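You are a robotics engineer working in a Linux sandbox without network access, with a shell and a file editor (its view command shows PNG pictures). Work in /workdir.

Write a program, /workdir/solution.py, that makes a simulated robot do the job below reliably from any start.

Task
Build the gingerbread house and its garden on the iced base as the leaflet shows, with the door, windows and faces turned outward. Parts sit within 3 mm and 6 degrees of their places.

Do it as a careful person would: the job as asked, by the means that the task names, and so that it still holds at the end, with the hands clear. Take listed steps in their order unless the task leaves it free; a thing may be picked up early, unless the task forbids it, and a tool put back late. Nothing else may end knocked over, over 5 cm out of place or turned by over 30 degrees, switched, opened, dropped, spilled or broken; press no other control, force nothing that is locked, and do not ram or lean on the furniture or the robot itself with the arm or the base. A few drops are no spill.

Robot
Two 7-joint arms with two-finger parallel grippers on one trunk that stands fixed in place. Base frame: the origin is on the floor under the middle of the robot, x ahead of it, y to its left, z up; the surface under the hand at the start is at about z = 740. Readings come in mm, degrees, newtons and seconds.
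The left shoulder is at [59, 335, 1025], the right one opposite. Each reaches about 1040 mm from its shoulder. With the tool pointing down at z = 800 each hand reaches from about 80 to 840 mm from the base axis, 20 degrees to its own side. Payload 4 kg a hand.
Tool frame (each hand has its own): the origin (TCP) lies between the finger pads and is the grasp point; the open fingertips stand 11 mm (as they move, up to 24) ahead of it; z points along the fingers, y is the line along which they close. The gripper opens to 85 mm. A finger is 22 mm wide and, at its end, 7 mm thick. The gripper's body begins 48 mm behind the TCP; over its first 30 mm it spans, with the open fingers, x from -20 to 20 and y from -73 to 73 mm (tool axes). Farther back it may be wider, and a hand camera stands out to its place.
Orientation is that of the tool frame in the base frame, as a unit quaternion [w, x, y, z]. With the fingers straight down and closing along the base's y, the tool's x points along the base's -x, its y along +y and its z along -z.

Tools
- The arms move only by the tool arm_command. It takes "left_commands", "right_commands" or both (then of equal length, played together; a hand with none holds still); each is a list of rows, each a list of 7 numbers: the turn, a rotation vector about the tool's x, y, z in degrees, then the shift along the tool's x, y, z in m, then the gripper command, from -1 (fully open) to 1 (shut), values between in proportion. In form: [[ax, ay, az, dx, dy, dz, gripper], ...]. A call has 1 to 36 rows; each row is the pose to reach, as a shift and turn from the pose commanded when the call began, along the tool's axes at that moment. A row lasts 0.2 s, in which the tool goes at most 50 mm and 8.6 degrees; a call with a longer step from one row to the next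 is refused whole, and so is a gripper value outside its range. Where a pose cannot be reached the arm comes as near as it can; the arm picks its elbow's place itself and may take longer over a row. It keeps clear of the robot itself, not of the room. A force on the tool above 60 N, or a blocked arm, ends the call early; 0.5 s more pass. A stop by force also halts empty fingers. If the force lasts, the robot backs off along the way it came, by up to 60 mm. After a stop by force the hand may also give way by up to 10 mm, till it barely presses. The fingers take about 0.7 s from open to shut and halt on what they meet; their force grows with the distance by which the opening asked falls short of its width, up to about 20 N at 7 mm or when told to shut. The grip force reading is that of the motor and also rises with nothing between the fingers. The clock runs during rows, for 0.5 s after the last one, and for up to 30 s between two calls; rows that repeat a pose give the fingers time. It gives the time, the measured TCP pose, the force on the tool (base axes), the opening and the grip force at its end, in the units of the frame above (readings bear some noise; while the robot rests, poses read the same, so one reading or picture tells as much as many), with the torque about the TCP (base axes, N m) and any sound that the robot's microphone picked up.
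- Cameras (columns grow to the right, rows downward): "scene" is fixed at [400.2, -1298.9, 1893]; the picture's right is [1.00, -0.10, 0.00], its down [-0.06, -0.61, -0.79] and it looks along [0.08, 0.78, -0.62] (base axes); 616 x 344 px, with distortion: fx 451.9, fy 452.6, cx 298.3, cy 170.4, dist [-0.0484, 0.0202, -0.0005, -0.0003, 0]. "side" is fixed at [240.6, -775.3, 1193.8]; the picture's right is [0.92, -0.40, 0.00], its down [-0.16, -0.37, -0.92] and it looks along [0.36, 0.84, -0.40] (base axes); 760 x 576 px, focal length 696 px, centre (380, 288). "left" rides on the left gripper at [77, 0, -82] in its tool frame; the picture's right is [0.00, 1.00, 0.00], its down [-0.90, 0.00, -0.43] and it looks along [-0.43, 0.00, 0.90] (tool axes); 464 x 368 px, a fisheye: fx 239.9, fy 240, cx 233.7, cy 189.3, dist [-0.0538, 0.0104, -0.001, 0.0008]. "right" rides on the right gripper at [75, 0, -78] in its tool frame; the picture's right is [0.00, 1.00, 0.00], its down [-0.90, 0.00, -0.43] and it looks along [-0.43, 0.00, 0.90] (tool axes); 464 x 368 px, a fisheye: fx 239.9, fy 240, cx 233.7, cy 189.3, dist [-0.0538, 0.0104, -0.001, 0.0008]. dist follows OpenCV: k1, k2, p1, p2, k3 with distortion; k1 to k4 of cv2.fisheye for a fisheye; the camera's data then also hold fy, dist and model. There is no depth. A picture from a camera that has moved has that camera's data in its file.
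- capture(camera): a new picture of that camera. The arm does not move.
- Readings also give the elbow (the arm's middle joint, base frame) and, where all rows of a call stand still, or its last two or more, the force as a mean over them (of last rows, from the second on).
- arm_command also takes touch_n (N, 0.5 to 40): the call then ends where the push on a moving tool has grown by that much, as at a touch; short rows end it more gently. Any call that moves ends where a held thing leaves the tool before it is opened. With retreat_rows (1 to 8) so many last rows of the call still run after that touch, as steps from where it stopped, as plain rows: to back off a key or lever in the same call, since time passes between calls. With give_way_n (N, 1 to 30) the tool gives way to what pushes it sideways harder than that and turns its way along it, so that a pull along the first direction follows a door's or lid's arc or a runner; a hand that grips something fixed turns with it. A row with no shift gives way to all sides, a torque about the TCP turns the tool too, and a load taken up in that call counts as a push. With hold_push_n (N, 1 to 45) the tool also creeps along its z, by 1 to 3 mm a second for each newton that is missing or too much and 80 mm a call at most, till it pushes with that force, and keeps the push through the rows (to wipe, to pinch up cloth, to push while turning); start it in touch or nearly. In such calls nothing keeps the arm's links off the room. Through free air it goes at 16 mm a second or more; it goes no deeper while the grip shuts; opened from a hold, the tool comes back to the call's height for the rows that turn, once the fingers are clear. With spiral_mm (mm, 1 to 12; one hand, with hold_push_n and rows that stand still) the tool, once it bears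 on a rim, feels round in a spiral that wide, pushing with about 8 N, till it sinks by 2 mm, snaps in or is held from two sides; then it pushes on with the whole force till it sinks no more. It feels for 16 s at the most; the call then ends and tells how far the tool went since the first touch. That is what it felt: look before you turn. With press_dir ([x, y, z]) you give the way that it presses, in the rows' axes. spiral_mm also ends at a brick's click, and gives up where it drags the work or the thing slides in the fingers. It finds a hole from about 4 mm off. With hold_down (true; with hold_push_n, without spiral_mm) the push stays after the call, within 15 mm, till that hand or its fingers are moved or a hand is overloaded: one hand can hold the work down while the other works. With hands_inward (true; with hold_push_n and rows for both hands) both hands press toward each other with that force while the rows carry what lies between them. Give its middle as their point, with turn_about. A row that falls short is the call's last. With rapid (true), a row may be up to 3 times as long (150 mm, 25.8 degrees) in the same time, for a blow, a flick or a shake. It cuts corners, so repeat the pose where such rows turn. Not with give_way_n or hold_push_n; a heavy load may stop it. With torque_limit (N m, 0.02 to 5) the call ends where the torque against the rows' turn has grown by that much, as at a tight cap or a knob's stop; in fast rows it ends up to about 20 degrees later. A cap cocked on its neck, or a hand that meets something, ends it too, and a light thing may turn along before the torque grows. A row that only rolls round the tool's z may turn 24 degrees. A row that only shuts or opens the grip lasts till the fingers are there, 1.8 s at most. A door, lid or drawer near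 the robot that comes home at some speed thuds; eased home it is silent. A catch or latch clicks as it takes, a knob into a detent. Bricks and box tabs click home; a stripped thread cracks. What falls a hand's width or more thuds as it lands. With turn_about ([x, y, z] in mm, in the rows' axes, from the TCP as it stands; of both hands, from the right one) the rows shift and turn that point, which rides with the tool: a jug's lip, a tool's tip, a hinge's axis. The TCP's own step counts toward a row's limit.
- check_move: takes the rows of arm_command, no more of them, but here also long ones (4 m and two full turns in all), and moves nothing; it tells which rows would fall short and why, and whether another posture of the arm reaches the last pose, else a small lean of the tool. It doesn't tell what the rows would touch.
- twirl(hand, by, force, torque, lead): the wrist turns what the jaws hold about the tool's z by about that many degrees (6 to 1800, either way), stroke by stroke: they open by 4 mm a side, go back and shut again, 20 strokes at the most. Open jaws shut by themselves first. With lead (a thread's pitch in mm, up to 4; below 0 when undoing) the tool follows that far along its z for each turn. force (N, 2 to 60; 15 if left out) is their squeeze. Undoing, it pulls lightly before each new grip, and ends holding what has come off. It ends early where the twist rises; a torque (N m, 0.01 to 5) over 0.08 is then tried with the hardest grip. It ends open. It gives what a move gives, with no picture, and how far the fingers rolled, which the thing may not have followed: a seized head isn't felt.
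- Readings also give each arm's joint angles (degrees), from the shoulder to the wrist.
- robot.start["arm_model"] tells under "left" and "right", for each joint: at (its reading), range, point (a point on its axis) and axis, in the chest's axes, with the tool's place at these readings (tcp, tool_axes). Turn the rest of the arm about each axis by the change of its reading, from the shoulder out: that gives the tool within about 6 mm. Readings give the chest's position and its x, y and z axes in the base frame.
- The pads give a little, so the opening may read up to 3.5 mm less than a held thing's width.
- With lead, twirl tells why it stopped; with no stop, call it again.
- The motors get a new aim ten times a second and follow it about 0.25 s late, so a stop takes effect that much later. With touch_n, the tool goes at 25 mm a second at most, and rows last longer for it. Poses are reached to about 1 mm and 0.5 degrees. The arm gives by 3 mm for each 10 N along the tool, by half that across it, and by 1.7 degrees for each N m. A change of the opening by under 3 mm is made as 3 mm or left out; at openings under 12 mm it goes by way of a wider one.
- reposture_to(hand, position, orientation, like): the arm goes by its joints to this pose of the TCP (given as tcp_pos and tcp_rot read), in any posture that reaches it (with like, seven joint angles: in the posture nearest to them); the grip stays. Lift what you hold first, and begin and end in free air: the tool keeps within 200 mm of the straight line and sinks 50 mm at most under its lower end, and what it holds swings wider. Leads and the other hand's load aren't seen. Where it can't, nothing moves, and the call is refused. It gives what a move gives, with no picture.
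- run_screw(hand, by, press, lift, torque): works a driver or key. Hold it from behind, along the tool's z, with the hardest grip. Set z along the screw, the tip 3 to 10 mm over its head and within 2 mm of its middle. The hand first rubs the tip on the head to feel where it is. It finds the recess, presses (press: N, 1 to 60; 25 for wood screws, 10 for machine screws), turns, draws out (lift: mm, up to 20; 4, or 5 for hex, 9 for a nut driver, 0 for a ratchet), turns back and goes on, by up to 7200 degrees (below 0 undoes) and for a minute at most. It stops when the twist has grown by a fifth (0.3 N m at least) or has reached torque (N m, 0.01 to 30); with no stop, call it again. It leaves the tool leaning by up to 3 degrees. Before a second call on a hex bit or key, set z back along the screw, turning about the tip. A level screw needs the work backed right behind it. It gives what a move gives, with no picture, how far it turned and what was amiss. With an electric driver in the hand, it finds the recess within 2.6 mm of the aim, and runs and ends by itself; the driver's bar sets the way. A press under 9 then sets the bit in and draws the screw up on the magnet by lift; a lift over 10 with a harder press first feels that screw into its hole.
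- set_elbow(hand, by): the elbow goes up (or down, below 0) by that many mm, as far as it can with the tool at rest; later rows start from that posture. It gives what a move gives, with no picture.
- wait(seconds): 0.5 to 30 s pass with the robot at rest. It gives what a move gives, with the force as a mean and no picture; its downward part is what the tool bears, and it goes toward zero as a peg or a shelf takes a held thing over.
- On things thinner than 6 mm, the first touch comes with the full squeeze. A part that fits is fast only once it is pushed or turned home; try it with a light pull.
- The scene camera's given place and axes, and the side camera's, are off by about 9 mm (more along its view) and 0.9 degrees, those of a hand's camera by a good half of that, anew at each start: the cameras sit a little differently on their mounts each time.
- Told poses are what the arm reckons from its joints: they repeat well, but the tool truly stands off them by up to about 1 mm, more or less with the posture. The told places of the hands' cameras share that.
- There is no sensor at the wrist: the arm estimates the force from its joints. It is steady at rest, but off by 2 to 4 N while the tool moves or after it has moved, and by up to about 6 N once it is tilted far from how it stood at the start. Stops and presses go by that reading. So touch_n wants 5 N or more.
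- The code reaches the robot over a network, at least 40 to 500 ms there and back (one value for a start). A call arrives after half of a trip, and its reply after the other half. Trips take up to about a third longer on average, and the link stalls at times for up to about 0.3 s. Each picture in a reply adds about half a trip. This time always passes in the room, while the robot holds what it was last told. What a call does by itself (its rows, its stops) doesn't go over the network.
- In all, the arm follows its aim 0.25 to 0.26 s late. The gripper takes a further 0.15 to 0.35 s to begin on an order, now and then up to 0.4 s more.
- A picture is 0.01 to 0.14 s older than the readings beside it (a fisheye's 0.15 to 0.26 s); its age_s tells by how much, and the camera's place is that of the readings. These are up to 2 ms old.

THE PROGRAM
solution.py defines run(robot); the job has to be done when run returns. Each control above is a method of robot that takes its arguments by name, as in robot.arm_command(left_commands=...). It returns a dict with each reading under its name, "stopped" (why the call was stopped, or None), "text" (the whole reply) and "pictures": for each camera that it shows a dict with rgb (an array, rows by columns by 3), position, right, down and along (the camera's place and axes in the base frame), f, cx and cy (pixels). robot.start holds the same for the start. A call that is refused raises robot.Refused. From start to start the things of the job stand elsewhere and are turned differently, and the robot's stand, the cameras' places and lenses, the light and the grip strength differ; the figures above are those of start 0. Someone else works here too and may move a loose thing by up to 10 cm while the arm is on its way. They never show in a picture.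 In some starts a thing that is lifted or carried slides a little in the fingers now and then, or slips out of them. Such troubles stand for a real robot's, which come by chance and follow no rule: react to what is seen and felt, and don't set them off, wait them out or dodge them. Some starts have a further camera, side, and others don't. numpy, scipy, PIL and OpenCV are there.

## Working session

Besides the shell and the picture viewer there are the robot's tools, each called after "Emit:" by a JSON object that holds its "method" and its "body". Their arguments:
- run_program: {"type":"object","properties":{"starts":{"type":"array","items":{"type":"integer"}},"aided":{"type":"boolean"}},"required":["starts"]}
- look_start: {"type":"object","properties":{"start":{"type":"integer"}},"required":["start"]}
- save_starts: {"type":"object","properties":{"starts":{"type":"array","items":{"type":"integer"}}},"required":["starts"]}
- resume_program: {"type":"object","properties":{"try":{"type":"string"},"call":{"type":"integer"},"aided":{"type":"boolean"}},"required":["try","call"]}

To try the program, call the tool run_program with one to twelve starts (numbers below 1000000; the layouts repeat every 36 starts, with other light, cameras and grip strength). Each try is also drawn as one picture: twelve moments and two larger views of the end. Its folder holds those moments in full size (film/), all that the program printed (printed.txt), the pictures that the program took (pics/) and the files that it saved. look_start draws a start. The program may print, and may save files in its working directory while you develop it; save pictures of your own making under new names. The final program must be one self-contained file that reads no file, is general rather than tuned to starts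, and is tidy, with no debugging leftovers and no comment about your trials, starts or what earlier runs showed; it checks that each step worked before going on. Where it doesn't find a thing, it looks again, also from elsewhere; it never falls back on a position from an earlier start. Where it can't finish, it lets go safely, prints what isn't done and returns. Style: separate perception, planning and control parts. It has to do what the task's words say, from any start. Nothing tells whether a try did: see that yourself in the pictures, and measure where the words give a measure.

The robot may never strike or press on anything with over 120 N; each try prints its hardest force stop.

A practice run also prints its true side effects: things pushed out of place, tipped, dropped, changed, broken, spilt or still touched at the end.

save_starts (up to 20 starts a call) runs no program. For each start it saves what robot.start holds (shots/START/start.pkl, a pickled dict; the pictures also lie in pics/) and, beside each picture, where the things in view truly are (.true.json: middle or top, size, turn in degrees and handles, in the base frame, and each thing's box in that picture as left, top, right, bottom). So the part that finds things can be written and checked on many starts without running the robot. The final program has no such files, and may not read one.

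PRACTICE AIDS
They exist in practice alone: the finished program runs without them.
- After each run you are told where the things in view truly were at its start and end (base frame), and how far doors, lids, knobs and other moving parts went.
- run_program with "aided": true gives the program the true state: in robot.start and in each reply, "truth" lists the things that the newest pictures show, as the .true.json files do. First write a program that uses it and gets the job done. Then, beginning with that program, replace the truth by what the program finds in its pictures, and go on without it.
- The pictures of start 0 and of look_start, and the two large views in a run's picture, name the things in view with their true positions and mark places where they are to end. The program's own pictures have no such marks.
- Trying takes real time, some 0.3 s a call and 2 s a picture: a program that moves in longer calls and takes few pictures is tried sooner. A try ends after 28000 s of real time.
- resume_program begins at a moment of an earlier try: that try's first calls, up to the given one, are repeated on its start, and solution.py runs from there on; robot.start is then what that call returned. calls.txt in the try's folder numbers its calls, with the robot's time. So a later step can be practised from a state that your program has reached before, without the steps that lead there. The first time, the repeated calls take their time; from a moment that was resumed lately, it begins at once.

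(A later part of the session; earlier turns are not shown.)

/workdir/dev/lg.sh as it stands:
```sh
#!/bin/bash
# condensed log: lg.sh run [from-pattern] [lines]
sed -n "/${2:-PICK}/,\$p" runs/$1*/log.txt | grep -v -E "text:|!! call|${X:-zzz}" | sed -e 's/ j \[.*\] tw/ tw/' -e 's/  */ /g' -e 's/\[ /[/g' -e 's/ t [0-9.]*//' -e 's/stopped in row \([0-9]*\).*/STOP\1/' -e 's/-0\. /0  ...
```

Emit:
{"method": "run_program", "body": {"starts": [83,99,76,92,72,84,89,78,80,98,100,105], "aided": true}}

```text
start 83: the program ran to its end; ended at 897 s after 338 calls; force stops 0; side effects: none; picture: runs/051_start83/film.png
truly, at the start (base frame, mm): iced gingerbread base middle [625.0, -12.0, 748.0], turned -87.0 degrees; gingerbread wall middle [701.0, 334.0, 783.0], turned -88.0 degrees; gingerbread wall middle [749.0, 335.0, 783.0], turned -88.0 degrees; gingerbread door gable middle [797.0, 337.0, 813.0], turned -88.0 degrees; gingerbread window gable middle [845.0, 338.0, 813.0], turned -88.0 degrees; gingerbread fence middle [661.0, -260.0, 770.0], turned -109.0 degrees; gingerbread fence middle [627.0, -358.0, 770.0], turned -109.0 degrees; gingerbread man middle [728.0, -264.0, 787.0], turned -109.0 degrees; snowman cookie middle [704.0, -335.0, 781.0], turned -109.0 degrees; forked tree cookie middle [784.0, -302.0, 790.0], turned -109.0 degrees; pointed tree cookie middle [750.0, -400.0, 794.0], turned -109.0 degrees; gingerbread roof middle [467.0, 309.0, 753.0], turned -41.0 degrees; candy cane middle [659.0, -404.0, 784.0], turned -109.0 degrees; gingerbread roof middle [449.0, -334.0, 753.0], turned -170.0 degrees; candy cane middle [697.0, -416.0, 784.0], turned -109.0 degrees; peppermint stick middle [567.0, 110.0, 761.0], turned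 -104.0 degrees
truly, at the end (base frame, mm): iced gingerbread base middle [562.0, -15.0, 748.0], turned -87.0 degrees; gingerbread wall middle [599.0, -34.0, 793.0], turned 2.0 degrees; gingerbread wall middle [593.0, 66.0, 793.0], turned -177.0 degrees; gingerbread door gable middle [546.0, 14.0, 811.0], turned -87.0 degrees; gingerbread window gable middle [646.0, 18.0, 811.0], turned 93.0 degrees; gingerbread fence middle [475.0, -127.0, 768.0], turned -87.0 degrees; gingerbread fence middle [466.0, 89.0, 768.0], turned -88.0 degrees; gingerbread man middle [492.0, -58.0, 785.0], turned -87.0 degrees; snowman cookie middle [532.0, -121.0, 779.0], turned -87.0 degrees; forked tree cookie middle [617.0, -117.0, 788.0], turned -87.0 degrees; pointed tree cookie middle [617.0, -117.0, 804.0], turned -178.0 degrees; gingerbread roof middle [593.0, 65.0, 854.0], turned 93.0 degrees; candy cane middle [482.0, -17.0, 782.0], turned -88.0 degrees; gingerbread roof middle [598.0, -33.0, 854.0], turned -87.0 degrees; candy cane middle [478.0, 52.0, 782.0], turned 95.0 degrees; peppermint stick middle [593.0, 16.0, 884.0], turned -87.0 degrees

start 99: the program ran to its end; ended at 282 s after 102 calls; force stops 0; side effects: none; picture: runs/051_start99/film.png
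truly, at the start (base frame, mm): iced gingerbread base middle [575.0, 85.0, 748.0], turned -166.0 degrees; gingerbread wall middle [675.0, 392.0, 783.0], turned -90.0 degrees; gingerbread wall middle [723.0, 392.0, 783.0], turned -90.0 degrees; gingerbread door gable middle [771.0, 392.0, 813.0], turned -90.0 degrees; gingerbread window gable middle [819.0, 392.0, 813.0], turned -90.0 degrees; gingerbread fence middle [618.0, -228.0, 770.0], turned -61.0 degrees; gingerbread fence middle [668.0, -319.0, 770.0], turned -61.0 degrees; gingerbread man middle [666.0, -181.0, 787.0], turned -61.0 degrees; snowman cookie middle [702.0, -247.0, 781.0], turned -61.0 degrees; forked tree cookie middle [732.0, -165.0, 790.0], turned -61.0 degrees; pointed tree cookie middle [782.0, -257.0, 794.0], turned -61.0 degrees; gingerbread roof middle [557.0, 478.0, 753.0], turned -159.0 degrees; candy cane middle [723.0, -326.0, 784.0], turned -61.0 degrees; gingerbread roof middle [471.0, -182.0, 753.0], turned -7.0 degrees; candy cane middle [758.0, -307.0, 784.0], turned -61.0 degrees; peppermint stick middle [597.0, 156.0, 761.0], turned -66.0 degrees
truly, at the end (base frame, mm): iced gingerbread base middle [514.0, 60.0, 748.0], turned -166.0 degrees; gingerbread wall middle [675.0, 392.0, 783.0], turned -90.0 degrees; gingerbread wall middle [723.0, 392.0, 783.0], turned -90.0 degrees; gingerbread door gable middle [539.0, 82.0, 811.0], turned -166.0 degrees; gingerbread window gable middle [659.0, 121.0, 758.0], turned 100.0 degrees; gingerbread fence middle [618.0, -228.0, 770.0], turned -61.0 degrees; gingerbread fence middle [668.0, -319.0, 770.0], turned -61.0 degrees; gingerbread man middle [666.0, -181.0, 787.0], turned -61.0 degrees; snowman cookie middle [702.0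, -247.0, 781.0], turned -61.0 degrees; forked tree cookie middle [732.0, -165.0, 790.0], turned -61.0 degrees; pointed tree cookie middle [782.0, -257.0, 794.0], turned -61.0 degrees; gingerbread roof middle [557.0, 478.0, 753.0], turned -159.0 degrees; candy cane middle [723.0, -326.0, 784.0], turned -61.0 degrees; gingerbread roof middle [471.0, -182.0, 753.0], turned -7.0 degrees; candy cane middle [758.0, -307.0, 784.0], turned -61.0 degrees; peppermint stick middle [417.0, 280.0, 745.0], turned -90.0 degrees
Stopped: the window gable has fallen over. Not done: window gable, right wall, left wall, right roof, left roof, gingerbread man, snowman, forked tree, peppermint stick, right fence, left fence, pointed tree, right cane, left cane.

start 76: the program ran to its end; ended at 789 s after 359 calls; force stops 0; side effects: none; picture: runs/051_start76/film.png
truly, at the start (base frame, mm): iced gingerbread base middle [507.0, 30.0, 754.0], turned -178.0 degrees; gingerbread wall middle [657.0, 327.0, 783.0], turned -86.0 degrees; gingerbread wall middle [705.0, 330.0, 783.0], turned -86.0 degrees; gingerbread door gable middle [753.0, 334.0, 813.0], turned -86.0 degrees; gingerbread window gable middle [801.0, 338.0, 813.0], turned -86.0 degrees; gingerbread fence middle [640.0, -193.0, 770.0], turned -75.0 degrees; gingerbread fence middle [667.0, -293.0, 770.0], turned -75.0 degrees; gingerbread man middle [698.0, -159.0, 787.0], turned -75.0 degrees; snowman cookie middle [717.0, -231.0, 781.0], turned -75.0 degrees; forked tree cookie middle [766.0, -159.0, 790.0], turned -75.0 degrees; pointed tree cookie middle [792.0, -260.0, 794.0], turned -75.0 degrees; gingerbread roof middle [498.0, 423.0, 753.0], turned -111.0 degrees; candy cane middle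 [719.0, -313.0, 784.0], turned -75.0 degrees; gingerbread roof middle [485.0, -286.0, 753.0], turned 146.0 degrees; candy cane middle [757.0, -303.0, 784.0], turned -75.0 degrees; peppermint stick middle [481.0, 163.0, 745.0], turned 153.0 degrees
truly, at the end (base frame, mm): iced gingerbread base middle [507.0, 31.0, 748.0], turned -178.0 degrees; gingerbread wall middle [488.0, -5.0, 793.0], turned -88.0 degrees; gingerbread wall middle [588.0, -2.0, 793.0], turned 92.0 degrees; gingerbread door gable middle [536.0, 46.0, 811.0], turned -178.0 degrees; gingerbread window gable middle [539.0, -54.0, 811.0], turned 2.0 degrees; gingerbread fence middle [612.0, 126.0, 768.0], turned -178.0 degrees; gingerbread fence middle [396.0, 119.0, 768.0], turned -178.0 degrees; gingerbread man middle [465.0, 101.0, 785.0], turned -178.0 degrees; snowman cookie middle [401.0, 62.0, 779.0], turned -178.0 degrees; forked tree cookie middle [404.0, -23.0, 788.0], turned -178.0 degrees; pointed tree cookie middle [404.0, -23.0, 804.0], turned -88.0 degrees; gingerbread roof middle [488.0, -5.0, 854.0], turned -178.0 degrees; candy cane middle [506.0, 110.0, 782.0], turned -178.0 degrees; gingerbread roof middle [586.0, -2.0, 854.0], turned 2.0 degrees; candy cane middle [575.0, 112.0, 782.0], turned 2.0 degrees; peppermint stick middle [537.0, -4.0, 884.0], turned 2.0 degrees

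start 92: the program ran to its end; ended at 821 s after 323 calls; force stops 0; side effects: none; picture: runs/051_start92/film.png
truly, at the start (base frame, mm): iced gingerbread base middle [469.0, 29.0, 755.0], turned -176.0 degrees; gingerbread wall middle [625.0, 292.0, 783.0], turned -90.0 degrees; gingerbread wall middle [673.0, 292.0, 783.0], turned -90.0 degrees; gingerbread door gable middle [721.0, 292.0, 813.0], turned -90.0 degrees; gingerbread window gable middle [769.0, 292.0, 813.0], turned -90.0 degrees; gingerbread fence middle [632.0, -253.0, 770.0], turned -90.0 degrees; gingerbread fence middle [632.0, -357.0, 770.0], turned -90.0 degrees; gingerbread man middle [697.0, -235.0, 787.0], turned -90.0 degrees; snowman cookie middle [697.0, -310.0, 781.0], turned -90.0 degrees; forked tree cookie middle [762.0, -253.0, 790.0], turned -90.0 degrees; pointed tree cookie middle [762.0, -357.0, 794.0], turned -90.0 degrees; gingerbread roof middle [411.0, 217.0, 753.0], turned 90.0 degrees; candy cane middle [677.0, -390.0, 784.0], turned -90.0 degrees; gingerbread roof middle [478.0, -288.0, 753.0], turned -68.0 degrees; candy cane middle [717.0, -389.0, 784.0], turned -90.0 degrees; peppermint stick middle [541.0, -44.0, 745.0], turned -178.0 degrees
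truly, at the end (base frame, mm): iced gingerbread base middle [449.0, -11.0, 753.0], turned 169.0 degrees; gingerbread wall middle [625.0, 292.0, 783.0], turned -90.0 degrees; gingerbread wall middle [673.0, 292.0, 783.0], turned -90.0 degrees; gingerbread door gable middle [721.0, 292.0, 813.0], turned -90.0 degrees; gingerbread window gable middle [769.0, 292.0, 813.0], turned -90.0 degrees; gingerbread fence middle [632.0, -253.0, 770.0], turned -90.0 degrees; gingerbread fence middle [632.0, -357.0, 770.0], turned -90.0 degrees; gingerbread man middle [697.0, -235.0, 787.0], turned -90.0 degrees; snowman cookie middle [697.0, -310.0, 781.0], turned -90.0 degrees; forked tree cookie middle [762.0, -253.0, 790.0], turned -90.0 degrees; pointed tree cookie middle [762.0, -357.0, 794.0], turned -90.0 degrees; gingerbread roof middle [411.0, 217.0, 753.0], turned 90.0 degrees; candy cane middle [677.0, -390.0, 784.0], turned -90.0 degrees; gingerbread roof middle [473.0, -334.0, 753.0], turned -97.0 degrees; candy cane middle [717.0, -389.0, 784.0], turned -90.0 degrees; peppermint stick middle [527.0, -213.0, 745.0], turned 177.0 degrees
Setback: the peppermint stick was not in its place.
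Setback: the peppermint stick was not in its place.
Setback: the peppermint stick was not in its place.
Setback: the peppermint stick was not in its place.
Setback: the peppermint stick was not in its place.
Setback: the peppermint stick was not in its place.
Stopped: the peppermint stick was not in its place. Not done: door gable, window gable, right wall, left wall, right roof, left roof, gingerbread man, snowman, forked tree, peppermint stick, right fence, left fence, pointed tree, right cane, left cane.

start 72: the program ran to its end; ended at 505 s after 198 calls; force stops 0; side effects: none; picture: runs/051_start72/film.png
truly, at the start (base frame, mm): iced gingerbread base middle [510.0, 38.0, 755.0], turned 178.0 degrees; gingerbread wall middle [612.0, 354.0, 783.0], turned -87.0 degrees; gingerbread wall middle [660.0, 357.0, 783.0], turned -87.0 degrees; gingerbread door gable middle [708.0, 359.0, 813.0], turned -87.0 degrees; gingerbread window gable middle [755.0, 362.0, 813.0], turned -87.0 degrees; gingerbread fence middle [620.0, -184.0, 770.0], turned -93.0 degrees; gingerbread fence middle [614.0, -288.0, 770.0], turned -93.0 degrees; gingerbread man middle [686.0, -169.0, 787.0], turned -93.0 degrees; snowman cookie middle [682.0, -244.0, 781.0], turned -93.0 degrees; forked tree cookie middle [750.0, -191.0, 790.0], turned -93.0 degrees; pointed tree cookie middle [744.0, -295.0, 794.0], turned -93.0 degrees; gingerbread roof middle [371.0, 241.0, 753.0], turned 89.0 degrees; candy cane middle [658.0, -323.0, 784.0], turned -93.0 degrees; gingerbread roof middle [403.0, -272.0, 753.0], turned -164.0 degrees; candy cane middle [698.0, -325.0, 784.0], turned -93.0 degrees; garden cookie rack middle [682.0, -239.0, 749.0], turned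 -93.0 degrees
truly, at the end (base frame, mm): iced gingerbread base middle [427.0, -138.0, 753.0], turned 174.0 degrees; gingerbread wall middle [612.0, 354.0, 783.0], turned -87.0 degrees; gingerbread wall middle [660.0, 357.0, 783.0], turned -87.0 degrees; gingerbread door gable middle [708.0, 359.0, 813.0], turned -87.0 degrees; gingerbread window gable middle [755.0, 362.0, 813.0], turned -87.0 degrees; gingerbread fence middle [620.0, -184.0, 770.0], turned -93.0 degrees; gingerbread fence middle [614.0, -288.0, 770.0], turned -93.0 degrees; gingerbread man middle [686.0, -169.0, 787.0], turned -93.0 degrees; snowman cookie middle [682.0, -244.0, 781.0], turned -93.0 degrees; forked tree cookie middle [750.0, -191.0, 790.0], turned -93.0 degrees; pointed tree cookie middle [744.0, -295.0, 794.0], turned -93.0 degrees; gingerbread roof middle [371.0, 241.0, 753.0], turned 89.0 degrees; candy cane middle [658.0, -323.0, 784.0], turned -93.0 degrees; gingerbread roof middle [390.0, -331.0, 753.0], turned -179.0 degrees; candy cane middle [698.0, -325.0, 784.0], turned -93.0 degrees; peppermint stick middle [459.0, -34.0, 745.0], turned 84.0 degrees
Stopped: the base cannot be moved. Not done: door gable, window gable, right wall, left wall, right roof, left roof, gingerbread man, snowman, forked tree, peppermint stick, right fence, left fence, pointed tree, right cane, left cane.

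start 84: the program ran to its end; ended at 896 s after 334 calls; force stops 0; side effects: none; picture: runs/051_start84/film.png
truly, at the start (base frame, mm): iced gingerbread base middle [554.0, 72.0, 756.0], turned -99.0 degrees; gingerbread wall middle [598.0, 386.0, 783.0], turned -92.0 degrees; gingerbread wall middle [646.0, 384.0, 783.0], turned -92.0 degrees; gingerbread door gable middle [694.0, 382.0, 813.0], turned -92.0 degrees; gingerbread window gable middle [742.0, 381.0, 813.0], turned -92.0 degrees; gingerbread fence middle [618.0, -200.0, 770.0], turned -83.0 degrees; gingerbread fence middle [631.0, -304.0, 770.0], turned -83.0 degrees; gingerbread man middle [680.0, -175.0, 787.0], turned -83.0 degrees; snowman cookie middle [690.0, -249.0, 781.0], turned -83.0 degrees; forked tree cookie middle [747.0, -184.0, 790.0], turned -83.0 degrees; pointed tree cookie middle [760.0, -288.0, 794.0], turned -83.0 degrees; gingerbread roof middle [434.0, 357.0, 753.0], turned -101.0 degrees; candy cane middle [679.0, -330.0, 784.0], turned -83.0 degrees; gingerbread roof middle [417.0, -205.0, 753.0], turned -88.0 degrees; candy cane middle [719.0, -325.0, 784.0], turned -83.0 degrees; candle holder middle [547.0, -485.0, 766.0], turned -90.0 degrees
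truly, at the end (base frame, mm): iced gingerbread base middle [475.0, 135.0, 754.0], turned -90.0 degrees; gingerbread wall middle [601.0, 395.0, 783.0], turned -94.0 degrees; gingerbread wall middle [649.0, 391.0, 783.0], turned -94.0 degrees; gingerbread door gable middle [697.0, 388.0, 813.0], turned -95.0 degrees; gingerbread window gable middle [745.0, 384.0, 813.0], turned -95.0 degrees; gingerbread fence middle [618.0, -200.0, 770.0], turned -83.0 degrees; gingerbread fence middle [631.0, -304.0, 770.0], turned -83.0 degrees; gingerbread man middle [680.0, -175.0, 787.0], turned -83.0 degrees; snowman cookie middle [690.0, -249.0, 781.0], turned -83.0 degrees; forked tree cookie middle [747.0, -184.0, 790.0], turned -83.0 degrees; pointed tree cookie middle [760.0, -288.0, 794.0], turned -83.0 degrees; gingerbread roof middle [479.0, 440.0, 753.0], turned -103.0 degrees; candy cane middle [679.0, -330.0, 784.0], turned -83.0 degrees; gingerbread roof middle [417.0, -205.0, 753.0], turned -88.0 degrees; candy cane middle [719.0, -325.0, 784.0], turned -83.0 degrees; peppermint stick middle [619.0, 83.0, 745.0], turned 94.0 degrees
Setback: the right arm falls short.
Setback: the right arm falls short.
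Setback: the right arm falls short.
Setback: the right arm falls short.
Setback: the right arm falls short.
Setback: the right arm falls short.
Stopped: the right arm falls short. Not done: door gable, window gable, right wall, left wall, right roof, left roof, gingerbread man, snowman, forked tree, peppermint stick, right fence, left fence, pointed tree, right cane, left cane.

start 89: the program ran to its end; ended at 930 s after 360 calls; force stops 0; side effects: none; picture: runs/051_start89/film.png
truly, at the start (base frame, mm): iced gingerbread base middle [455.0, 25.0, 755.0], turned 167.0 degrees; gingerbread wall middle [620.0, 383.0, 783.0], turned -88.0 degrees; gingerbread wall middle [668.0, 385.0, 783.0], turned -88.0 degrees; gingerbread door gable middle [716.0, 387.0, 813.0], turned -88.0 degrees; gingerbread window gable middle [764.0, 390.0, 813.0], turned -88.0 degrees; gingerbread fence middle [642.0, -264.0, 770.0], turned -74.0 degrees; gingerbread fence middle [670.0, -364.0, 770.0], turned -74.0 degrees; gingerbread man middle [699.0, -229.0, 787.0], turned -74.0 degrees; snowman cookie middle [720.0, -301.0, 781.0], turned -74.0 degrees; forked tree cookie middle [767.0, -228.0, 790.0], turned -74.0 degrees; pointed tree cookie middle [795.0, -328.0, 794.0], turned -74.0 degrees; gingerbread roof middle [482.0, 386.0, 753.0], turned -121.0 degrees; candy cane middle [723.0, -383.0, 784.0], turned -74.0 degrees; gingerbread roof middle [402.0, -226.0, 753.0], turned -80.0 degrees; candy cane middle [761.0, -372.0, 784.0], turned -74.0 degrees; candle holder middle [547.0, -595.0, 766.0], turned -90.0 degrees
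truly, at the end (base frame, mm): iced gingerbread base middle [453.0, -118.0, 748.0], turned 168.0 degrees; gingerbread wall middle [427.0, -149.0, 793.0], turned -102.0 degrees; gingerbread wall middle [524.0, -169.0, 793.0], turned 78.0 degrees; gingerbread door gable middle [486.0, -110.0, 811.0], turned 168.0 degrees; gingerbread window gable middle [465.0, -207.0, 811.0], turned -12.0 degrees; gingerbread fence middle [642.0, -264.0, 770.0], turned -74.0 degrees; gingerbread fence middle [670.0, -364.0, 770.0], turned -74.0 degrees; gingerbread man middle [429.0, -39.0, 785.0], turned 168.0 degrees; snowman cookie middle [358.0, -61.0, 779.0], turned 168.0 degrees; forked tree cookie middle [340.0, -144.0, 788.0], turned 168.0 degrees; pointed tree cookie middle [795.0, -328.0, 794.0], turned -74.0 degrees; gingerbread roof middle [523.0, -168.0, 854.0], turned -12.0 degrees; candy cane middle [723.0, -383.0, 784.0], turned -74.0 degrees; gingerbread roof middle [427.0, -149.0, 854.0], turned 168.0 degrees; candy cane middle [761.0, -372.0, 784.0], turned -74.0 degrees; peppermint stick middle [457.0, -1.0, 745.0], turned 78.0 degrees
Setback: the peppermint stick is out of reach.
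Setback: the peppermint stick is out of reach.
Setback: the peppermint stick is out of reach.
Setback: the peppermint stick is out of reach.
Setback: the peppermint stick is out of reach.
Setback: the peppermint stick is out of reach.
Stopped: the peppermint stick is out of reach. Not done: peppermint stick, right fence, left fence, pointed tree, right cane, left cane.

start 78: the program ran to its end; ended at 713 s after 324 calls; force stops 0; side effects: none; picture: runs/051_start78/film.png
truly, at the start (base frame, mm): iced gingerbread base middle [646.0, 99.0, 748.0], turned -91.0 degrees; gingerbread wall middle [656.0, 405.0, 783.0], turned -85.0 degrees; gingerbread wall middle [704.0, 409.0, 783.0], turned -85.0 degrees; gingerbread door gable middle [752.0, 413.0, 813.0], turned -85.0 degrees; gingerbread window gable middle [800.0, 418.0, 813.0], turned -85.0 degrees; gingerbread fence middle [670.0, -192.0, 770.0], turned -91.0 degrees; gingerbread fence middle [668.0, -296.0, 770.0], turned -91.0 degrees; gingerbread man middle [735.0, -176.0, 787.0], turned -91.0 degrees; snowman cookie middle [734.0, -251.0, 781.0], turned -91.0 degrees; forked tree cookie middle [800.0, -195.0, 790.0], turned -91.0 degrees; pointed tree cookie middle [798.0, -299.0, 794.0], turned -91.0 degrees; gingerbread roof middle [433.0, 338.0, 753.0], turned 79.0 degrees; candy cane middle [712.0, -330.0, 784.0], turned -91.0 degrees; gingerbread roof middle [531.0, -201.0, 753.0], turned -155.0 degrees; candy cane middle [752.0, -330.0, 784.0], turned -91.0 degrees; peppermint stick middle [597.0, 185.0, 761.0], turned 141.0 degrees
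truly, at the end (base frame, mm): iced gingerbread base middle [646.0, 99.0, 748.0], turned -91.0 degrees; gingerbread wall middle [679.0, 78.0, 793.0], turned -2.0 degrees; gingerbread wall middle [683.0, 177.0, 793.0], turned 178.0 degrees; gingerbread door gable middle [631.0, 129.0, 811.0], turned -92.0 degrees; gingerbread window gable middle [731.0, 127.0, 811.0], turned 88.0 degrees; gingerbread fence middle [556.0, 209.0, 768.0], turned -91.0 degrees; gingerbread fence middle [551.0, -7.0, 768.0], turned -91.0 degrees; gingerbread man middle [573.0, 60.0, 785.0], turned -91.0 degrees; snowman cookie middle [608.0, -5.0, 779.0], turned -91.0 degrees; forked tree cookie middle [693.0, -7.0, 788.0], turned -91.0 degrees; pointed tree cookie middle [693.0, -7.0, 804.0], turned -1.0 degrees; gingerbread roof middle [683.0, 177.0, 854.0], turned 89.0 degrees; candy cane middle [568.0, 171.0, 782.0], turned 92.0 degrees; gingerbread roof middle [680.0, 79.0, 854.0], turned -91.0 degrees; candy cane middle [566.0, 102.0, 782.0], turned -93.0 degrees; peppermint stick middle [681.0, 128.0, 884.0], turned -91.0 degrees

start 80: the program ran to its end; ended at 655 s after 305 calls; force stops 0; side effects: none; picture: runs/051_start80/film.png
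truly, at the start (base frame, mm): iced gingerbread base middle [562.0, 20.0, 748.0], turned -3.0 degrees; gingerbread wall middle [625.0, 342.0, 783.0], turned -90.0 degrees; gingerbread wall middle [673.0, 342.0, 783.0], turned -90.0 degrees; gingerbread door gable middle [721.0, 342.0, 813.0], turned -90.0 degrees; gingerbread window gable middle [769.0, 342.0, 813.0], turned -90.0 degrees; gingerbread fence middle [616.0, -222.0, 770.0], turned -85.0 degrees; gingerbread fence middle [626.0, -325.0, 770.0], turned -85.0 degrees; gingerbread man middle [679.0, -198.0, 787.0], turned -85.0 degrees; snowman cookie middle [686.0, -273.0, 781.0], turned -85.0 degrees; forked tree cookie middle [746.0, -210.0, 790.0], turned -85.0 degrees; pointed tree cookie middle [755.0, -314.0, 794.0], turned -85.0 degrees; gingerbread roof middle [490.0, 406.0, 753.0], turned 16.0 degrees; candy cane middle [673.0, -354.0, 784.0], turned -85.0 degrees; gingerbread roof middle [423.0, -347.0, 753.0], turned 33.0 degrees; candy cane middle [713.0, -350.0, 784.0], turned -85.0 degrees; peppermint stick middle [486.0, 177.0, 754.0], turned -152.0 degrees
truly, at the end (base frame, mm): iced gingerbread base middle [562.0, 20.0, 748.0], turned -3.0 degrees; gingerbread wall middle [485.0, 58.0, 793.0], turned -94.0 degrees; gingerbread wall middle [584.0, 53.0, 793.0], turned 87.0 degrees; gingerbread door gable middle [532.0, 6.0, 811.0], turned -3.0 degrees; gingerbread window gable middle [538.0, 106.0, 811.0], turned 177.0 degrees; gingerbread fence middle [665.0, -79.0, 768.0], turned -3.0 degrees; gingerbread fence middle [449.0, -66.0, 768.0], turned -4.0 degrees; gingerbread man middle [598.0, -55.0, 785.0], turned -4.0 degrees; snowman cookie middle [665.0, -22.0, 779.0], turned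 -3.0 degrees; forked tree cookie middle [670.0, 63.0, 788.0], turned -3.0 degrees; pointed tree cookie middle [670.0, 64.0, 804.0], turned 87.0 degrees; gingerbread roof middle [584.0, 53.0, 854.0], turned -3.0 degrees; candy cane middle [556.0, -60.0, 782.0], turned -3.0 degrees; gingerbread roof middle [486.0, 59.0, 854.0], turned 177.0 degrees; candy cane middle [487.0, -57.0, 782.0], turned 177.0 degrees; peppermint stick middle [535.0, 57.0, 884.0], turned -3.0 degrees

start 98: the program ran to its end; ended at 792 s after 331 calls; force stops 0; side effects: none; picture: runs/051_start98/film.png
truly, at the start (base frame, mm): iced gingerbread base middle [537.0, 58.0, 748.0], turned 160.0 degrees; gingerbread wall middle [622.0, 334.0, 783.0], turned -91.0 degrees; gingerbread wall middle [670.0, 333.0, 783.0], turned -91.0 degrees; gingerbread door gable middle [718.0, 332.0, 813.0], turned -91.0 degrees; gingerbread window gable middle [766.0, 332.0, 813.0], turned -91.0 degrees; gingerbread fence middle [614.0, -242.0, 770.0], turned -89.0 degrees; gingerbread fence middle [615.0, -346.0, 770.0], turned -89.0 degrees; gingerbread man middle [679.0, -223.0, 787.0], turned -89.0 degrees; snowman cookie middle [680.0, -298.0, 781.0], turned -89.0 degrees; forked tree cookie middle [744.0, -240.0, 790.0], turned -89.0 degrees; pointed tree cookie middle [745.0, -344.0, 794.0], turned -89.0 degrees; gingerbread roof middle [437.0, 413.0, 753.0], turned 118.0 degrees; candy cane middle [661.0, -378.0, 784.0], turned -89.0 degrees; gingerbread roof middle [370.0, -239.0, 753.0], turned -168.0 degrees; candy cane middle [701.0, -377.0, 784.0], turned -89.0 degrees; peppermint stick middle [717.0, 144.0, 745.0], turned -171.0 degrees
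truly, at the end (base frame, mm): iced gingerbread base middle [500.0, 20.0, 748.0], turned 160.0 degrees; gingerbread wall middle [470.0, -7.0, 793.0], turned -110.0 degrees; gingerbread wall middle [563.0, -41.0, 793.0], turned 70.0 degrees; gingerbread door gable middle [534.0, 23.0, 811.0], turned 160.0 degrees; gingerbread window gable middle [499.0, -71.0, 811.0], turned -20.0 degrees; gingerbread fence middle [431.0, 144.0, 768.0], turned 160.0 degrees; gingerbread fence middle [634.0, 69.0, 768.0], turned 160.0 degrees; gingerbread man middle [488.0, 101.0, 785.0], turned 160.0 degrees; snowman cookie middle [414.0, 89.0, 779.0], turned 160.0 degrees; forked tree cookie middle [384.0, 10.0, 788.0], turned 160.0 degrees; pointed tree cookie middle [384.0, 10.0, 804.0], turned -110.0 degrees; gingerbread roof middle [470.0, -7.0, 854.0], turned 160.0 degrees; candy cane middle [529.0, 94.0, 782.0], turned 159.0 degrees; gingerbread roof middle [563.0, -40.0, 854.0], turned -20.0 degrees; candy cane middle [594.0, 70.0, 782.0], turned -20.0 degrees; peppermint stick middle [517.0, -23.0, 884.0], turned 160.0 degrees

start 100: the program ran to its end; ended at 460 s after 206 calls; force stops 0; side effects: gb roof0 broken; picture: runs/051_start100/film.png
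truly, at the start (base frame, mm): iced gingerbread base middle [613.0, -79.0, 748.0], turned 5.0 degrees; gingerbread wall middle [657.0, 215.0, 783.0], turned -93.0 degrees; gingerbread wall middle [705.0, 212.0, 783.0], turned -93.0 degrees; gingerbread door gable middle [753.0, 209.0, 813.0], turned -93.0 degrees; gingerbread window gable middle [801.0, 206.0, 813.0], turned -93.0 degrees; gingerbread fence middle [682.0, -303.0, 770.0], turned -90.0 degrees; gingerbread fence middle [682.0, -407.0, 770.0], turned -90.0 degrees; gingerbread man middle [747.0, -285.0, 787.0], turned -90.0 degrees; snowman cookie middle [747.0, -360.0, 781.0], turned -90.0 degrees; forked tree cookie middle [812.0, -303.0, 790.0], turned -90.0 degrees; pointed tree cookie middle [812.0, -407.0, 794.0], turned -90.0 degrees; gingerbread roof middle [478.0, 190.0, 753.0], turned 147.0 degrees; candy cane middle [727.0, -439.0, 784.0], turned -90.0 degrees; gingerbread roof middle [545.0, -411.0, 753.0], turned -26.0 degrees; candy cane middle [767.0, -439.0, 784.0], turned -90.0 degrees; peppermint stick middle [709.0, -203.0, 745.0], turned -89.0 degrees
truly, at the end (base frame, mm): iced gingerbread base middle [495.0, -59.0, 748.0], turned 5.0 degrees; gingerbread wall middle [412.0, -32.0, 793.0], turned -85.0 degrees; gingerbread wall middle [511.0, -22.0, 793.0], turned 95.0 degrees; gingerbread door gable middle [466.0, -76.0, 811.0], turned 6.0 degrees; gingerbread window gable middle [457.0, 23.0, 811.0], turned -174.0 degrees; gingerbread fence middle [682.0, -303.0, 770.0], turned -90.0 degrees; gingerbread fence middle [682.0, -407.0, 770.0], turned -90.0 degrees; gingerbread man middle [747.0, -285.0, 787.0], turned -90.0 degrees; snowman cookie middle [747.0, -360.0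, 781.0], turned -90.0 degrees; forked tree cookie middle [812.0, -303.0, 790.0], turned -90.0 degrees; pointed tree cookie middle [812.0, -407.0, 794.0], turned -90.0 degrees; gingerbread roof middle [-7908.0, 14748.0, -59987.0], turned 164.0 degrees; candy cane middle [727.0, -439.0, 784.0], turned -90.0 degrees; gingerbread roof middle [545.0, -411.0, 753.0], turned -26.0 degrees; candy cane middle [767.0, -439.0, 784.0], turned -90.0 degrees; peppermint stick middle [363.0, 241.0, 745.0], turned -45.0 degrees
Stopped: the second roof was not found. Not done: right roof, left roof, gingerbread man, snowman, forked tree, peppermint stick, right fence, left fence, pointed tree, right cane, left cane.

start 105: the program ran to its end; ended at 355 s after 153 calls; force stops 0; side effects: gb gable broken; picture: runs/051_start105/film.png
truly, at the start (base frame, mm): iced gingerbread base middle [552.0, 47.0, 748.0], turned -176.0 degrees; gingerbread wall middle [629.0, 375.0, 783.0], turned -86.0 degrees; gingerbread wall middle [677.0, 378.0, 783.0], turned -86.0 degrees; gingerbread door gable middle [724.0, 382.0, 813.0], turned -86.0 degrees; gingerbread window gable middle [772.0, 386.0, 813.0], turned -86.0 degrees; gingerbread fence middle [622.0, -206.0, 770.0], turned -92.0 degrees; gingerbread fence middle [617.0, -310.0, 770.0], turned -92.0 degrees; gingerbread man middle [687.0, -191.0, 787.0], turned -92.0 degrees; snowman cookie middle [684.0, -266.0, 781.0], turned -92.0 degrees; forked tree cookie middle [751.0, -211.0, 790.0], turned -92.0 degrees; pointed tree cookie middle [747.0, -315.0, 794.0], turned -92.0 degrees; gingerbread roof middle [493.0, 372.0, 753.0], turned 17.0 degrees; candy cane middle [661.0, -344.0, 784.0],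 turned -92.0 degrees; gingerbread roof middle [410.0, -190.0, 753.0], turned -149.0 degrees; candy cane middle [701.0, -346.0, 784.0], turned -92.0 degrees; peppermint stick middle [561.0, 22.0, 761.0], turned 80.0 degrees
truly, at the end (base frame, mm): iced gingerbread base middle [511.0, 44.0, 748.0], turned -176.0 degrees; gingerbread wall middle [631.0, 376.0, 783.0], turned -86.0 degrees; gingerbread wall middle [678.0, 379.0, 783.0], turned -86.0 degrees; gingerbread door gable middle [539.0, 62.0, 811.0], turned -176.0 degrees; gingerbread window gable middle [-7955.0, 7847.0, -59945.0], turned -87.0 degrees; gingerbread fence middle [622.0, -206.0, 770.0], turned -92.0 degrees; gingerbread fence middle [617.0, -310.0, 770.0], turned -92.0 degrees; gingerbread man middle [687.0, -191.0, 787.0], turned -92.0 degrees; snowman cookie middle [684.0, -266.0, 781.0], turned -92.0 degrees; forked tree cookie middle [751.0, -211.0, 790.0], turned -92.0 degrees; pointed tree cookie middle [747.0, -315.0, 794.0], turned -92.0 degrees; gingerbread roof middle [493.0, 372.0, 753.0], turned 17.0 degrees; candy cane middle [661.0, -344.0, 784.0], turned -92.0 degrees; gingerbread roof middle [483.0, -174.0, 753.0], turned -148.0 degrees; candy cane middle [701.0, -346.0, 784.0], turned -92.0 degrees; peppermint stick middle [364.0, -319.0, 745.0], turned 45.0 degrees
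Stopped: the window gable is not seen in its place. Not done: window gable, right wall, left wall, right roof, left roof, gingerbread man, snowman, forked tree, peppermint stick, right fence, left fence, pointed tree, right cane, left cane.
```

```bash
cd /workdir; X='look' W=200 dev/lg.sh 051_start105 'PICK window gable' 30; echo; X='look' W=200 dev/lg.sh 051_start100 'PICK .* roof' 24; grep '!!' runs/051_start100/log.txt runs/051_start105/log.txt | cut -c1-250
```

```text
PICK window gable left call 121 cost 1.4 lean 3 hold [0 0 115.38 0 0 180 ] cpu 80
 move 123 left [764.96 382.78 928.14] err [0.01 -0.43 -0.31 -0.11 0.09 0.14] F [-1.2, -1.9, -0.8] w 35.7 0.0 tw 87 
 fit wall rack 1 [-0.93 0.15 -0.01 0 0 0.32] 323/419
 fit window gable 1 [-0.04 1.94 0.02 1.19 0 -1.47] 103/134
 move 125 left [767.65 384.47 913.18] err [0.37 0.08 -0.3 -0.11 0.06 -0.27] F [1.0, -1.6, -0.5] w 35.7 0.0 tw 87 
 move 126 left [769.74 384.58 873.24] err [0.69 0 0.26 0.14 -0.32 0.31] F [0.5, -0.8, 2.9] w 35.7 0.1 tw 87 
 grip 127 left 23 23.4 0.0
 grip 128 left 6.4 8.0 31.2
 move 129 left [769.09 384.35 887.66] err [-0.13 -0.33 -0.5 0.02 -0.15 0.21] F [0.0, -1.2, -0.3] w 8.0 31.1 tw 87 
PUT window gable call 129
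 move 130 left [547.96 -39.53 892.81] err [0.43 0.17 0.21 -0.1 0.1 0.09] F [0.4, -0.9, 0.0] w 8.0 31.2 tw -51 
 fit base 1 [0 0.1 0 0 0 0 ] 70/79
 slid [0 0 -8.] true or gable [-1.48 101.98 -13.85] dyaw 0.1 tilt 0
 move 132 left [547.9 -38.53 900.8 ] err [0.39 0.17 -0.69 0.03 0.21 0.05] F [0.2, -0.8, -0.6] w 8.0 31.5 tw -51 
 fit base 1 [0 0.06 0 0 0 0 ] 89/96
 slid [0 0 -8.] true or gable [-1.02 101.87 -14.29] dyaw -0.3 tilt 0
 move 134 left [547.86 -38.02 908.8 ] err [0.54 -0.12 -0.69 -0.11 0.21 -0.3 ] F [-0.7, -1.2, -0.1] w 8.0 31.3 tw -51 
 fit base 1 [0 -0.02 0 0 0 0 ] 95/106
 slid [0 0 -8.] true or gable [0.84 102.46 -13.77] dyaw -1.4 tilt 0
 move 136 left [547.83 -37.16 916.81] err [-0.44 0.37 -0.19 0.06 -0.01 0.15] F [1.1, -2.1, -0.1] w 8.0 30.9 tw -49 
 fit base 1 [0.01 -0.06 0 0 0 0 ] 85/103
 slid [-4.5 0 -8. ] true or gable [4.73 101.21 -14.29] dyaw -0.3 tilt 0
 move 138 left [552.31 -36.68 917.81] err [-0.11 0.06 -0.09 0.07 -0.01 0.12] F [0.1, -0.9, 0.5] w 8.0 31.3 tw -48 
 move 139 left [552.35 -36.86 902.81] err [-0.33 -0.41 -0.09 0.05 -0.01 0.08] F [0.3, -0.1, -0.4] w 8.0 31.2 tw -48 
 slid [0 0 0.] true or gable [-0.72 100.66 0 ] dyaw 0.2 tilt 0
 grip 141 left 15 14.7 0.0
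 move 142 left [552.12 -36.52 953.1 ] err [0.38 -0.18 -0.1 0 0 0 ] F [0.6, -1.0, -1.6] w 14.7 0.0 tw -47 
 move 143 left [547.77 12.09 907.92] err [-0.56 0.17 0.15 0.03 -0.34 -0.24] F [-0.5, -1.9, -0.6] w 85.0 0.1 tw -90 
 fit base 1 [-0.05 -0.12 0 0 0 -0.01] 96/114
 fit window gable 1 [-0.73 -0.42 -6.2 -4.71 0.43 0.95] 6/107

PICK second roof left call 170 cost 0.5 lean 0 hold [-2.95 0 34.16 0 -14. 0 ] cpu 86
 move 171 left [481.37 187.75 829.16] err [-0.53 -0.27 0.07 -0.23 0.22 -0.01] F [1.7, 0.9, -0.9] w 34.8 0.0 tw -4 
 fit second roof 1 [0.41 0.02 -0.01 0 0 0 ] 247/316
 move 173 left [481.01 187.96 814.15] err [0.28 -0.32 0.69 -0.15 0.08 -0.02] F [0.7, 2.4, 1.3] w 34.8 0.0 tw -5 
 move 174 left [481.01 187.96 774.15] err [0.41 0.15 0.38 -0.15 0.08 -0.01] F [1.7, -0.8, 0.2] w 34.8 0.1 tw -6 
 grip 175 left 17.8 19.5 6.0
 move 176 left [481.51 187.8 788.98] err [0.37 -0.1 -0.1 -0.07 0.16 -0.02] F [0.4, 0.2, -0.8] w 19.5 6.1 tw -6 
PUT left roof call 176
 move 178 left [357.49 79.28 998.31] err [-0.07 0.45 0.1 0.13 -0.08 0.13] F [0.0, -1.2, -0.2] w 85.2 0.0 tw -45 
 locate second roof False [451.93 105.42 901.17] 170.1
 move 180 left [470.68 218.31 998.21] err [0.09 -0.31 -0.04 -0.17 0.01 0.04] F [2.1, -1.5, 0.6] w 85.2 0.0 tw -45 
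 locate second roof False [451.93 105.42 901.17] 170.1
 move 182 left [380 620 1090.] err [-0.37 -1.08 -0.64 0.36 0.18 -0.09] F [3.1, -1.5, -0.4] w 85.2 0.0 tw -45 
 move 183 right [357.49 -79.28 998.31] err [-1.48 0.04 1.17 -0.02 -0.09 -0.19] F [0.5, -1.7, 1.0] w 85.2 0.0 tw 26 
 locate second roof False [451.93 105.42 901.17] 170.1
 move 185 right [380 -620 1090.] err [-0.86 0.96 0.43 0.14 -0.15 -0.18] F [0.8, 0.5, -0.1] w 85.2 0.1 tw 26 
 move 186 left [648.62 111.88 997.83] err [0.11 0.74 -0.84 -0.09 -0.05 0.04] F [1.5, -0.3, 0.1] w 85.2 0.0 tw -45 
 locate second roof False [451.93 105.42 901.17] 170.1
 move 188 left [392.41 395.03 998.48] err [-0.12 -0.29 -0.03 -0.23 0.06 0.01] F [2.0, 0.4, -0.2] w 85.2 0.0 tw -45 
 locate second roof False [451.93 105.42 901.17] 170.1
 move 190 left [380 620 1090.] err [-0.47 -1.06 -0.54 -0.07 0 0.37] F [0.5, -0.6, -0.2] w 85.2 0.0 tw -45 
 move 191 right [648.62 -111.88 997.83] err [0.82 2.06 1.82 0.05 -0.19 0.05] F [-1.0, -0.8, 0.7] w 85.2 0.0 tw 26 
 locate second roof False [451.93 105.42 901.17] 170.1
 move 193 right [470.68 -218.31 998.21] err [-0.57 0.17 0.64 0.17 0.1 0.02] F [0.2, -1.3, 1.2] w 85.2 0.1 tw 26 
runs/051_start100/log.txt:   !! call 102 arm_command stopped in row 5 (left hand): the force on the tool changed by as much as was asked; the commanded pose now lies on the row's line, as far along as the tool got []
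runs/051_start100/log.txt:   !! call 108 arm_command stopped in row 5 (left hand): the force on the tool changed by as much as was asked; the commanded pose now lies on the row's line, as far along as the tool got []
runs/051_start100/log.txt:   !! call 177 arm_command stopped in row 7 (left hand): the held thing left the tool; the commanded pose is now the measured one ['heard: crash']
runs/051_start105/log.txt:   !! call 86 arm_command stopped in row 7 (left hand): the force on the tool changed by as much as was asked; the commanded pose now lies on the row's line, as far along as the tool got []
runs/051_start105/log.txt:   !! call 92 arm_command stopped in row 8 (left hand): the force on the tool changed by as much as was asked; the commanded pose now lies on the row's line, as far along as the tool got []
runs/051_start105/log.txt:   !! call 98 arm_command stopped in row 6 (left hand): the force on the tool changed by as much as was asked; the commanded pose now lies on the row's line, as far along as the tool got []
runs/051_start105/log.txt:   !! call 104 arm_command stopped in row 6 (left hand): the force on the tool changed by as much as was asked; the commanded pose now lies on the row's line, as far along as the tool got []
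runs/051_start105/log.txt:   !! call 110 arm_command stopped in row 5 (left hand): the force on the tool changed by as much as was asked; the commanded pose now lies on the row's line, as far along as the tool got []
runs/051_start105/log.txt:   !! call 128 arm_command None ['heard: crash']
```

```bash
cd /workdir && X='look|zzz' W=200 dev/lg.sh 051_start105 'PICK door gable' 75 | grep -v "fit base"; grep -A1 'call 177' runs/051_start100/log.txt | cut -c1-600; python -m dev.vw 051_start105 124:"window gable"
```

```text
PICK door gable left call 74 cost 0.3 lean 0 hold [0 0 115.38 0 0 0 ] cpu 72
 move 75 left [729.18 382.22 928.38] err [1.15 0.15 -1.31 0.01 0.32 -0.11] F [0.3, -1.2, -1.3] w 23.4 0.0 tw -95 
 fit wall rack 1 [2.03 -3.32 -0.01 0 0 0.17] 379/465
 fit door gable 1 [0.27 -0.67 0.01 -0.48 -0.01 -0.21] 115/152
 move 77 left [725.31 379.76 913.38] err [-0.88 -0.12 -0.7 -0.07 0.25 -0.15] F [0.4, -2.0, -0.5] w 23.4 0.1 tw -96 
 move 78 left [725.31 379.75 873.38] err [-0.22 0.35 -0.5 0.01 0.33 -0.15] F [-0.6, -1.2, -0.1] w 23.4 0.0 tw -97 
 grip 79 left 6.4 7.3 0.1
 grip 80 left 23 23.1 0.1
 grip 81 left 6.33 7.3 2.6
 move 82 left [725.16 379.76 889.07] err [-0.42 0.28 -0.1 -0.06 -0.18 0.3 ] F [0.0, -0.5, -0.2] w 6.6 2.7 tw -96 
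PUT door gable call 82
 move 83 left [540.86 60.21 894.07] err [-0.53 0.4 -0.05 0 0.05 0.33] F [1.7, -1.2, -0.7] w 6.6 2.7 tw -46 
 slid [-1.5 0 0 ] true or gable [-2.09 -0.98 1.15] dyaw 0.4 tilt 0
 move 85 left [539.3 61. 887.07] err [-0.03 -0.27 -0.46 0.07 0.05 0.21] F [0.1, -0.4, 1.0] w 6.6 2.2 tw -47 
 move 86 left [539.22 60.85 872.07] err [0.12 0.2 -5.96 0.05 0.03 -0.2 ] F [1.2, -0.7, 0.1] w 6.6 2.0 tw -47 STOP7
 slid [0 0 4.] true or gable [-0.03 -0.22 2.25] dyaw -0.1 tilt 3
 move 88 left [539.36 60.67 890.07] err [-0.23 0.37 -0.55 0 0.11 0 ] F [0.1, -1.0, -2.0] w 6.6 2.6 tw -47 
 move 89 left [539.3 61. 890.07] err [0.46 -0.14 -0.26 0.07 0.16 -0.13] F [-0.4, -1.2, -1.0] w 6.6 1.6 tw -47 
 slid [1. 0 0.] true or gable [-0.56 -1.08 1.95] dyaw -0.0 tilt 3
 move 91 left [540.29 61.25 883.07] err [-0.27 0.56 0.14 -0.1 0.16 -0.04] F [-0.2, -0.9, 0.5] w 6.6 2.3 tw -47 
 move 92 left [539.96 61.42 868.07] err [-0.1 0.04 -4.96 -0.07 0.11 -0.02] F [-1.3, 0.3, 0.4] w 6.6 2.8 tw -47 STOP8
 slid [0 0 7.] true or gable [0.62 0.03 -1.76] dyaw -0.0 tilt 5
 move 94 left [539.86 61.36 883.07] err [0.05 0.6 -0.06 0 0 0 ] F [0.3, -0.1, -2.0] w 6.6 2.1 tw -47 
 move 95 left [540.29 61.25 883.07] err [-0.45 0.35 0.14 -0.1 0.16 -0.04] F [0.3, -0.3, -1.8] w 6.6 2.2 tw -47 
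 slid [0 0 0.] true or gable [0.58 -0.3 -1.66] dyaw 0.1 tilt 5
 move 97 left [538.51 60.83 876.07] err [0.15 -0.02 -0.06 -0.24 0.16 0.08] F [0.9, -1.6, -0.9] w 6.6 2.0 tw -47 
 move 98 left [538.19 61.26 861.06] err [0.05 0.27 -9.27 -0.17 0.11 0.06] F [-0.5, -2.2, 0.5] w 6.6 2.6 tw -48 STOP6
 slid [0 0 3.] true or gable [1.98 -0.3 -3.05] dyaw 0.1 tilt 7
 move 100 left [538.27 60.96 880.06] err [0.07 0.3 0.24 0 0 0 ] F [-0.1, -0.8, -2.0] w 6.6 2.5 tw -47 
 move 101 left [540.31 60.96 880.07] err [0.5 -0.68 -0.16 0.12 -0.28 0.08] F [0.2, -1.0, -0.4] w 6.6 2.3 tw -47 
 slid [-1. 0 0.] true or gable [3.07 -0.5 -2.96] dyaw 0.2 tilt 7
 move 103 left [541.09 61.27 873.07] err [-0.52 -0.14 -0.26 0.18 -0.28 0.15] F [1.3, -0.7, 0.8] w 6.6 2.6 tw -47 
 move 104 left [541.62 60.99 858.08] err [0.43 -0.07 -7.86 0.13 -0.2 0.1 ] F [0.1, -0.3, -1.0] w 6.6 1.8 tw -47 STOP6
 slid [0 0 6.] true or gable [4.42 -0.22 -4.68] dyaw 0.2 tilt 7
 move 106 left [542.07 61.06 874.08] err [-0.11 -0.02 -0.56 0 0.11 0 ] F [1.9, 0.6, -2.0] w 6.6 2.0 tw -47 
 move 107 left [539.29 61.14 874.07] err [-0.44 0.14 -0.36 -0.18 0.16 -0.31] F [1.5, -0.3, -1.1] w 6.6 2.2 tw -48 
 slid [-1.5 0 0 ] true or gable [6.07 -0.04 -5.15] dyaw 0.8 tilt 8
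 move 109 left [537.95 58.97 867.07] err [0.73 -0.16 -3.36 -0.44 0.38 -0.23] F [1.4, -0.8, 4.3] w 6.6 1.8 tw -48 
 move 110 left [537.24 59.65 852.04] err [-0.14 -0.35 -10.29 -0.18 -0.07 -0.16] F [0.7, 0.2, -0.9] w 6.6 2.6 tw -48 STOP5
 slid [0 0 6.] true or gable [2.18 0.28 -2.07] dyaw 0.8 tilt 4
 move 112 left [537.07 59.96 870.33] err [0.3 0.02 -0.6 0 0.11 0 ] F [0.7, 0.6, -0.6] w 6.6 2.1 tw -48 
 move 113 left [537.85 60.37 870.34] err [-0.52 0.46 -0.2 0.37 0.19 0.22] F [0.2, -1.0, 0.1] w 6.6 2.4 tw -48 
 slid [0 0 0.] true or gable [2.56 0.49 0.02] dyaw 0.3 tilt 4
 move 115 left [537.73 62.05 863.34] err [-0.28 0.28 0.3 0.31 -0.28 -0.17] F [0.7, -1.0, 0.3] w 6.6 2.2 tw -48 
 move 116 left [538.22 61.59 848.35] err [0.87 -0.2 -1.69 0.21 -0.08 -0.01] F [1.6, -0.4, 4.2] w 6.6 2.3 tw -48 
 slid [0 0 2.] true or gable [3.03 0.21 -2.49] dyaw 1.0 tilt 1
 grip 118 left 15 14.7 0.0
 move 119 left [538.54 61.49 898.44] err [-0.56 -0.44 -0.38 0 0.12 0 ] F [0.1, -2.1, -0.9] w 14.7 0.0 tw -47 
 move 120 left [540.85 111.86 907.92] err [-0.2 -0.04 0.76 0 0.13 0.3 ] F [0.9, -2.0, -1.1] w 85.0 0.2 tw -90 
 fit door gable 1 [0.74 0.68 -0.67 0.02 -0.14 0.52] 158/165
 measured True door gable true or gable [0.19 -1.68 0.87] dyaw -0.5 tilt 0
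 DONE door gable est err [0.74 0.68 -0.67 0.02 -0.14 0.52] true or gable [0.82 -1.02 0.2 ] dyaw 0.0 tilt 0
PICK window gable left call 121 cost 1.4 lean 3 hold [0 0 115.38 0 0 180 ] cpu 80
 move 123 left [764.96 382.78 928.14] err [0.01 -0.43 -0.31 -0.11 0.09 0.14] F [-1.2, -1.9, -0.8] w 35.7 0.0 tw 87 
 fit wall rack 1 [-0.93 0.15 -0.01 0 0 0.32] 323/419
 fit window gable 1 [-0.04 1.94 0.02 1.19 0 -1.47] 103/134
 move 125 left [767.65 384.47 913.18] err [0.37 0.08 -0.3 -0.11 0.06 -0.27] F [1.0, -1.6, -0.5] w 35.7 0.0 tw 87 
 move 126 left [769.74 384.58 873.24] err [0.69 0 0.26 0.14 -0.32 0.31] F [0.5, -0.8, 2.9] w 35.7 0.1 tw 87 
 grip 127 left 23 23.4 0.0
 grip 128 left 6.4 8.0 31.2
 move 129 left [769.09 384.35 887.66] err [-0.13 -0.33 -0.5 0.02 -0.15 0.21] F [0.0, -1.2, -0.3] w 8.0 31.1 tw 87 
PUT window gable call 129
 move 130 left [547.96 -39.53 892.81] err [0.43 0.17 0.21 -0.1 0.1 0.09] F [0.4, -0.9, 0.0] w 8.0 31.2 tw -51 
 slid [0 0 -8.] true or gable [-1.48 101.98 -13.85] dyaw 0.1 tilt 0
 move 132 left [547.9 -38.53 900.8 ] err [0.39 0.17 -0.69 0.03 0.21 0.05] F [0.2, -0.8, -0.6] w 8.0 31.5 tw -51 
 slid [0 0 -8.] true or gable [-1.02 101.87 -14.29] dyaw -0.3 tilt 0
   !! call 177 arm_command stopped in row 7 (left hand): the held thing left the tool; the commanded pose is now the measured one ['heard: crash']
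      text: time_s: 398.4 | left_tcp_pos: [444.9, 102.4, 934.4] | left_tcp_rot: [-0.052, 0.996, -0.073, 0.017] | left_ft_force: [0.7, 1.4, -0.3] | left_ft_torque: [-0.2, 0.1, -0.12] | left_gripper_width: 17.5 | left_finger_force: 0.1 | left_joint angles: [63.4, 30.0, 43.3, 96.1, -15.6, 62.2, -8.3] | left_elbow: [162.0, 142.0, 1387.1] | right_tcp_pos: [380.3, -619.1, 1090.0] | right_tcp_rot: [0.001, 0.885, -0.465, -0.001] | right_ft_force: [0.0, -1.7, 0.7] | right_ft_torque: [0.45, -0.03, 0.08] | right_gripper_width: 17.2 | right_finger_force: 0.1 | right_joint angles: [1.6, 25.6, 69.5, 80.4, -
124 window gable [-0.99  2.01  0.05  1.17 -0.04 -1.18] 103 134
```

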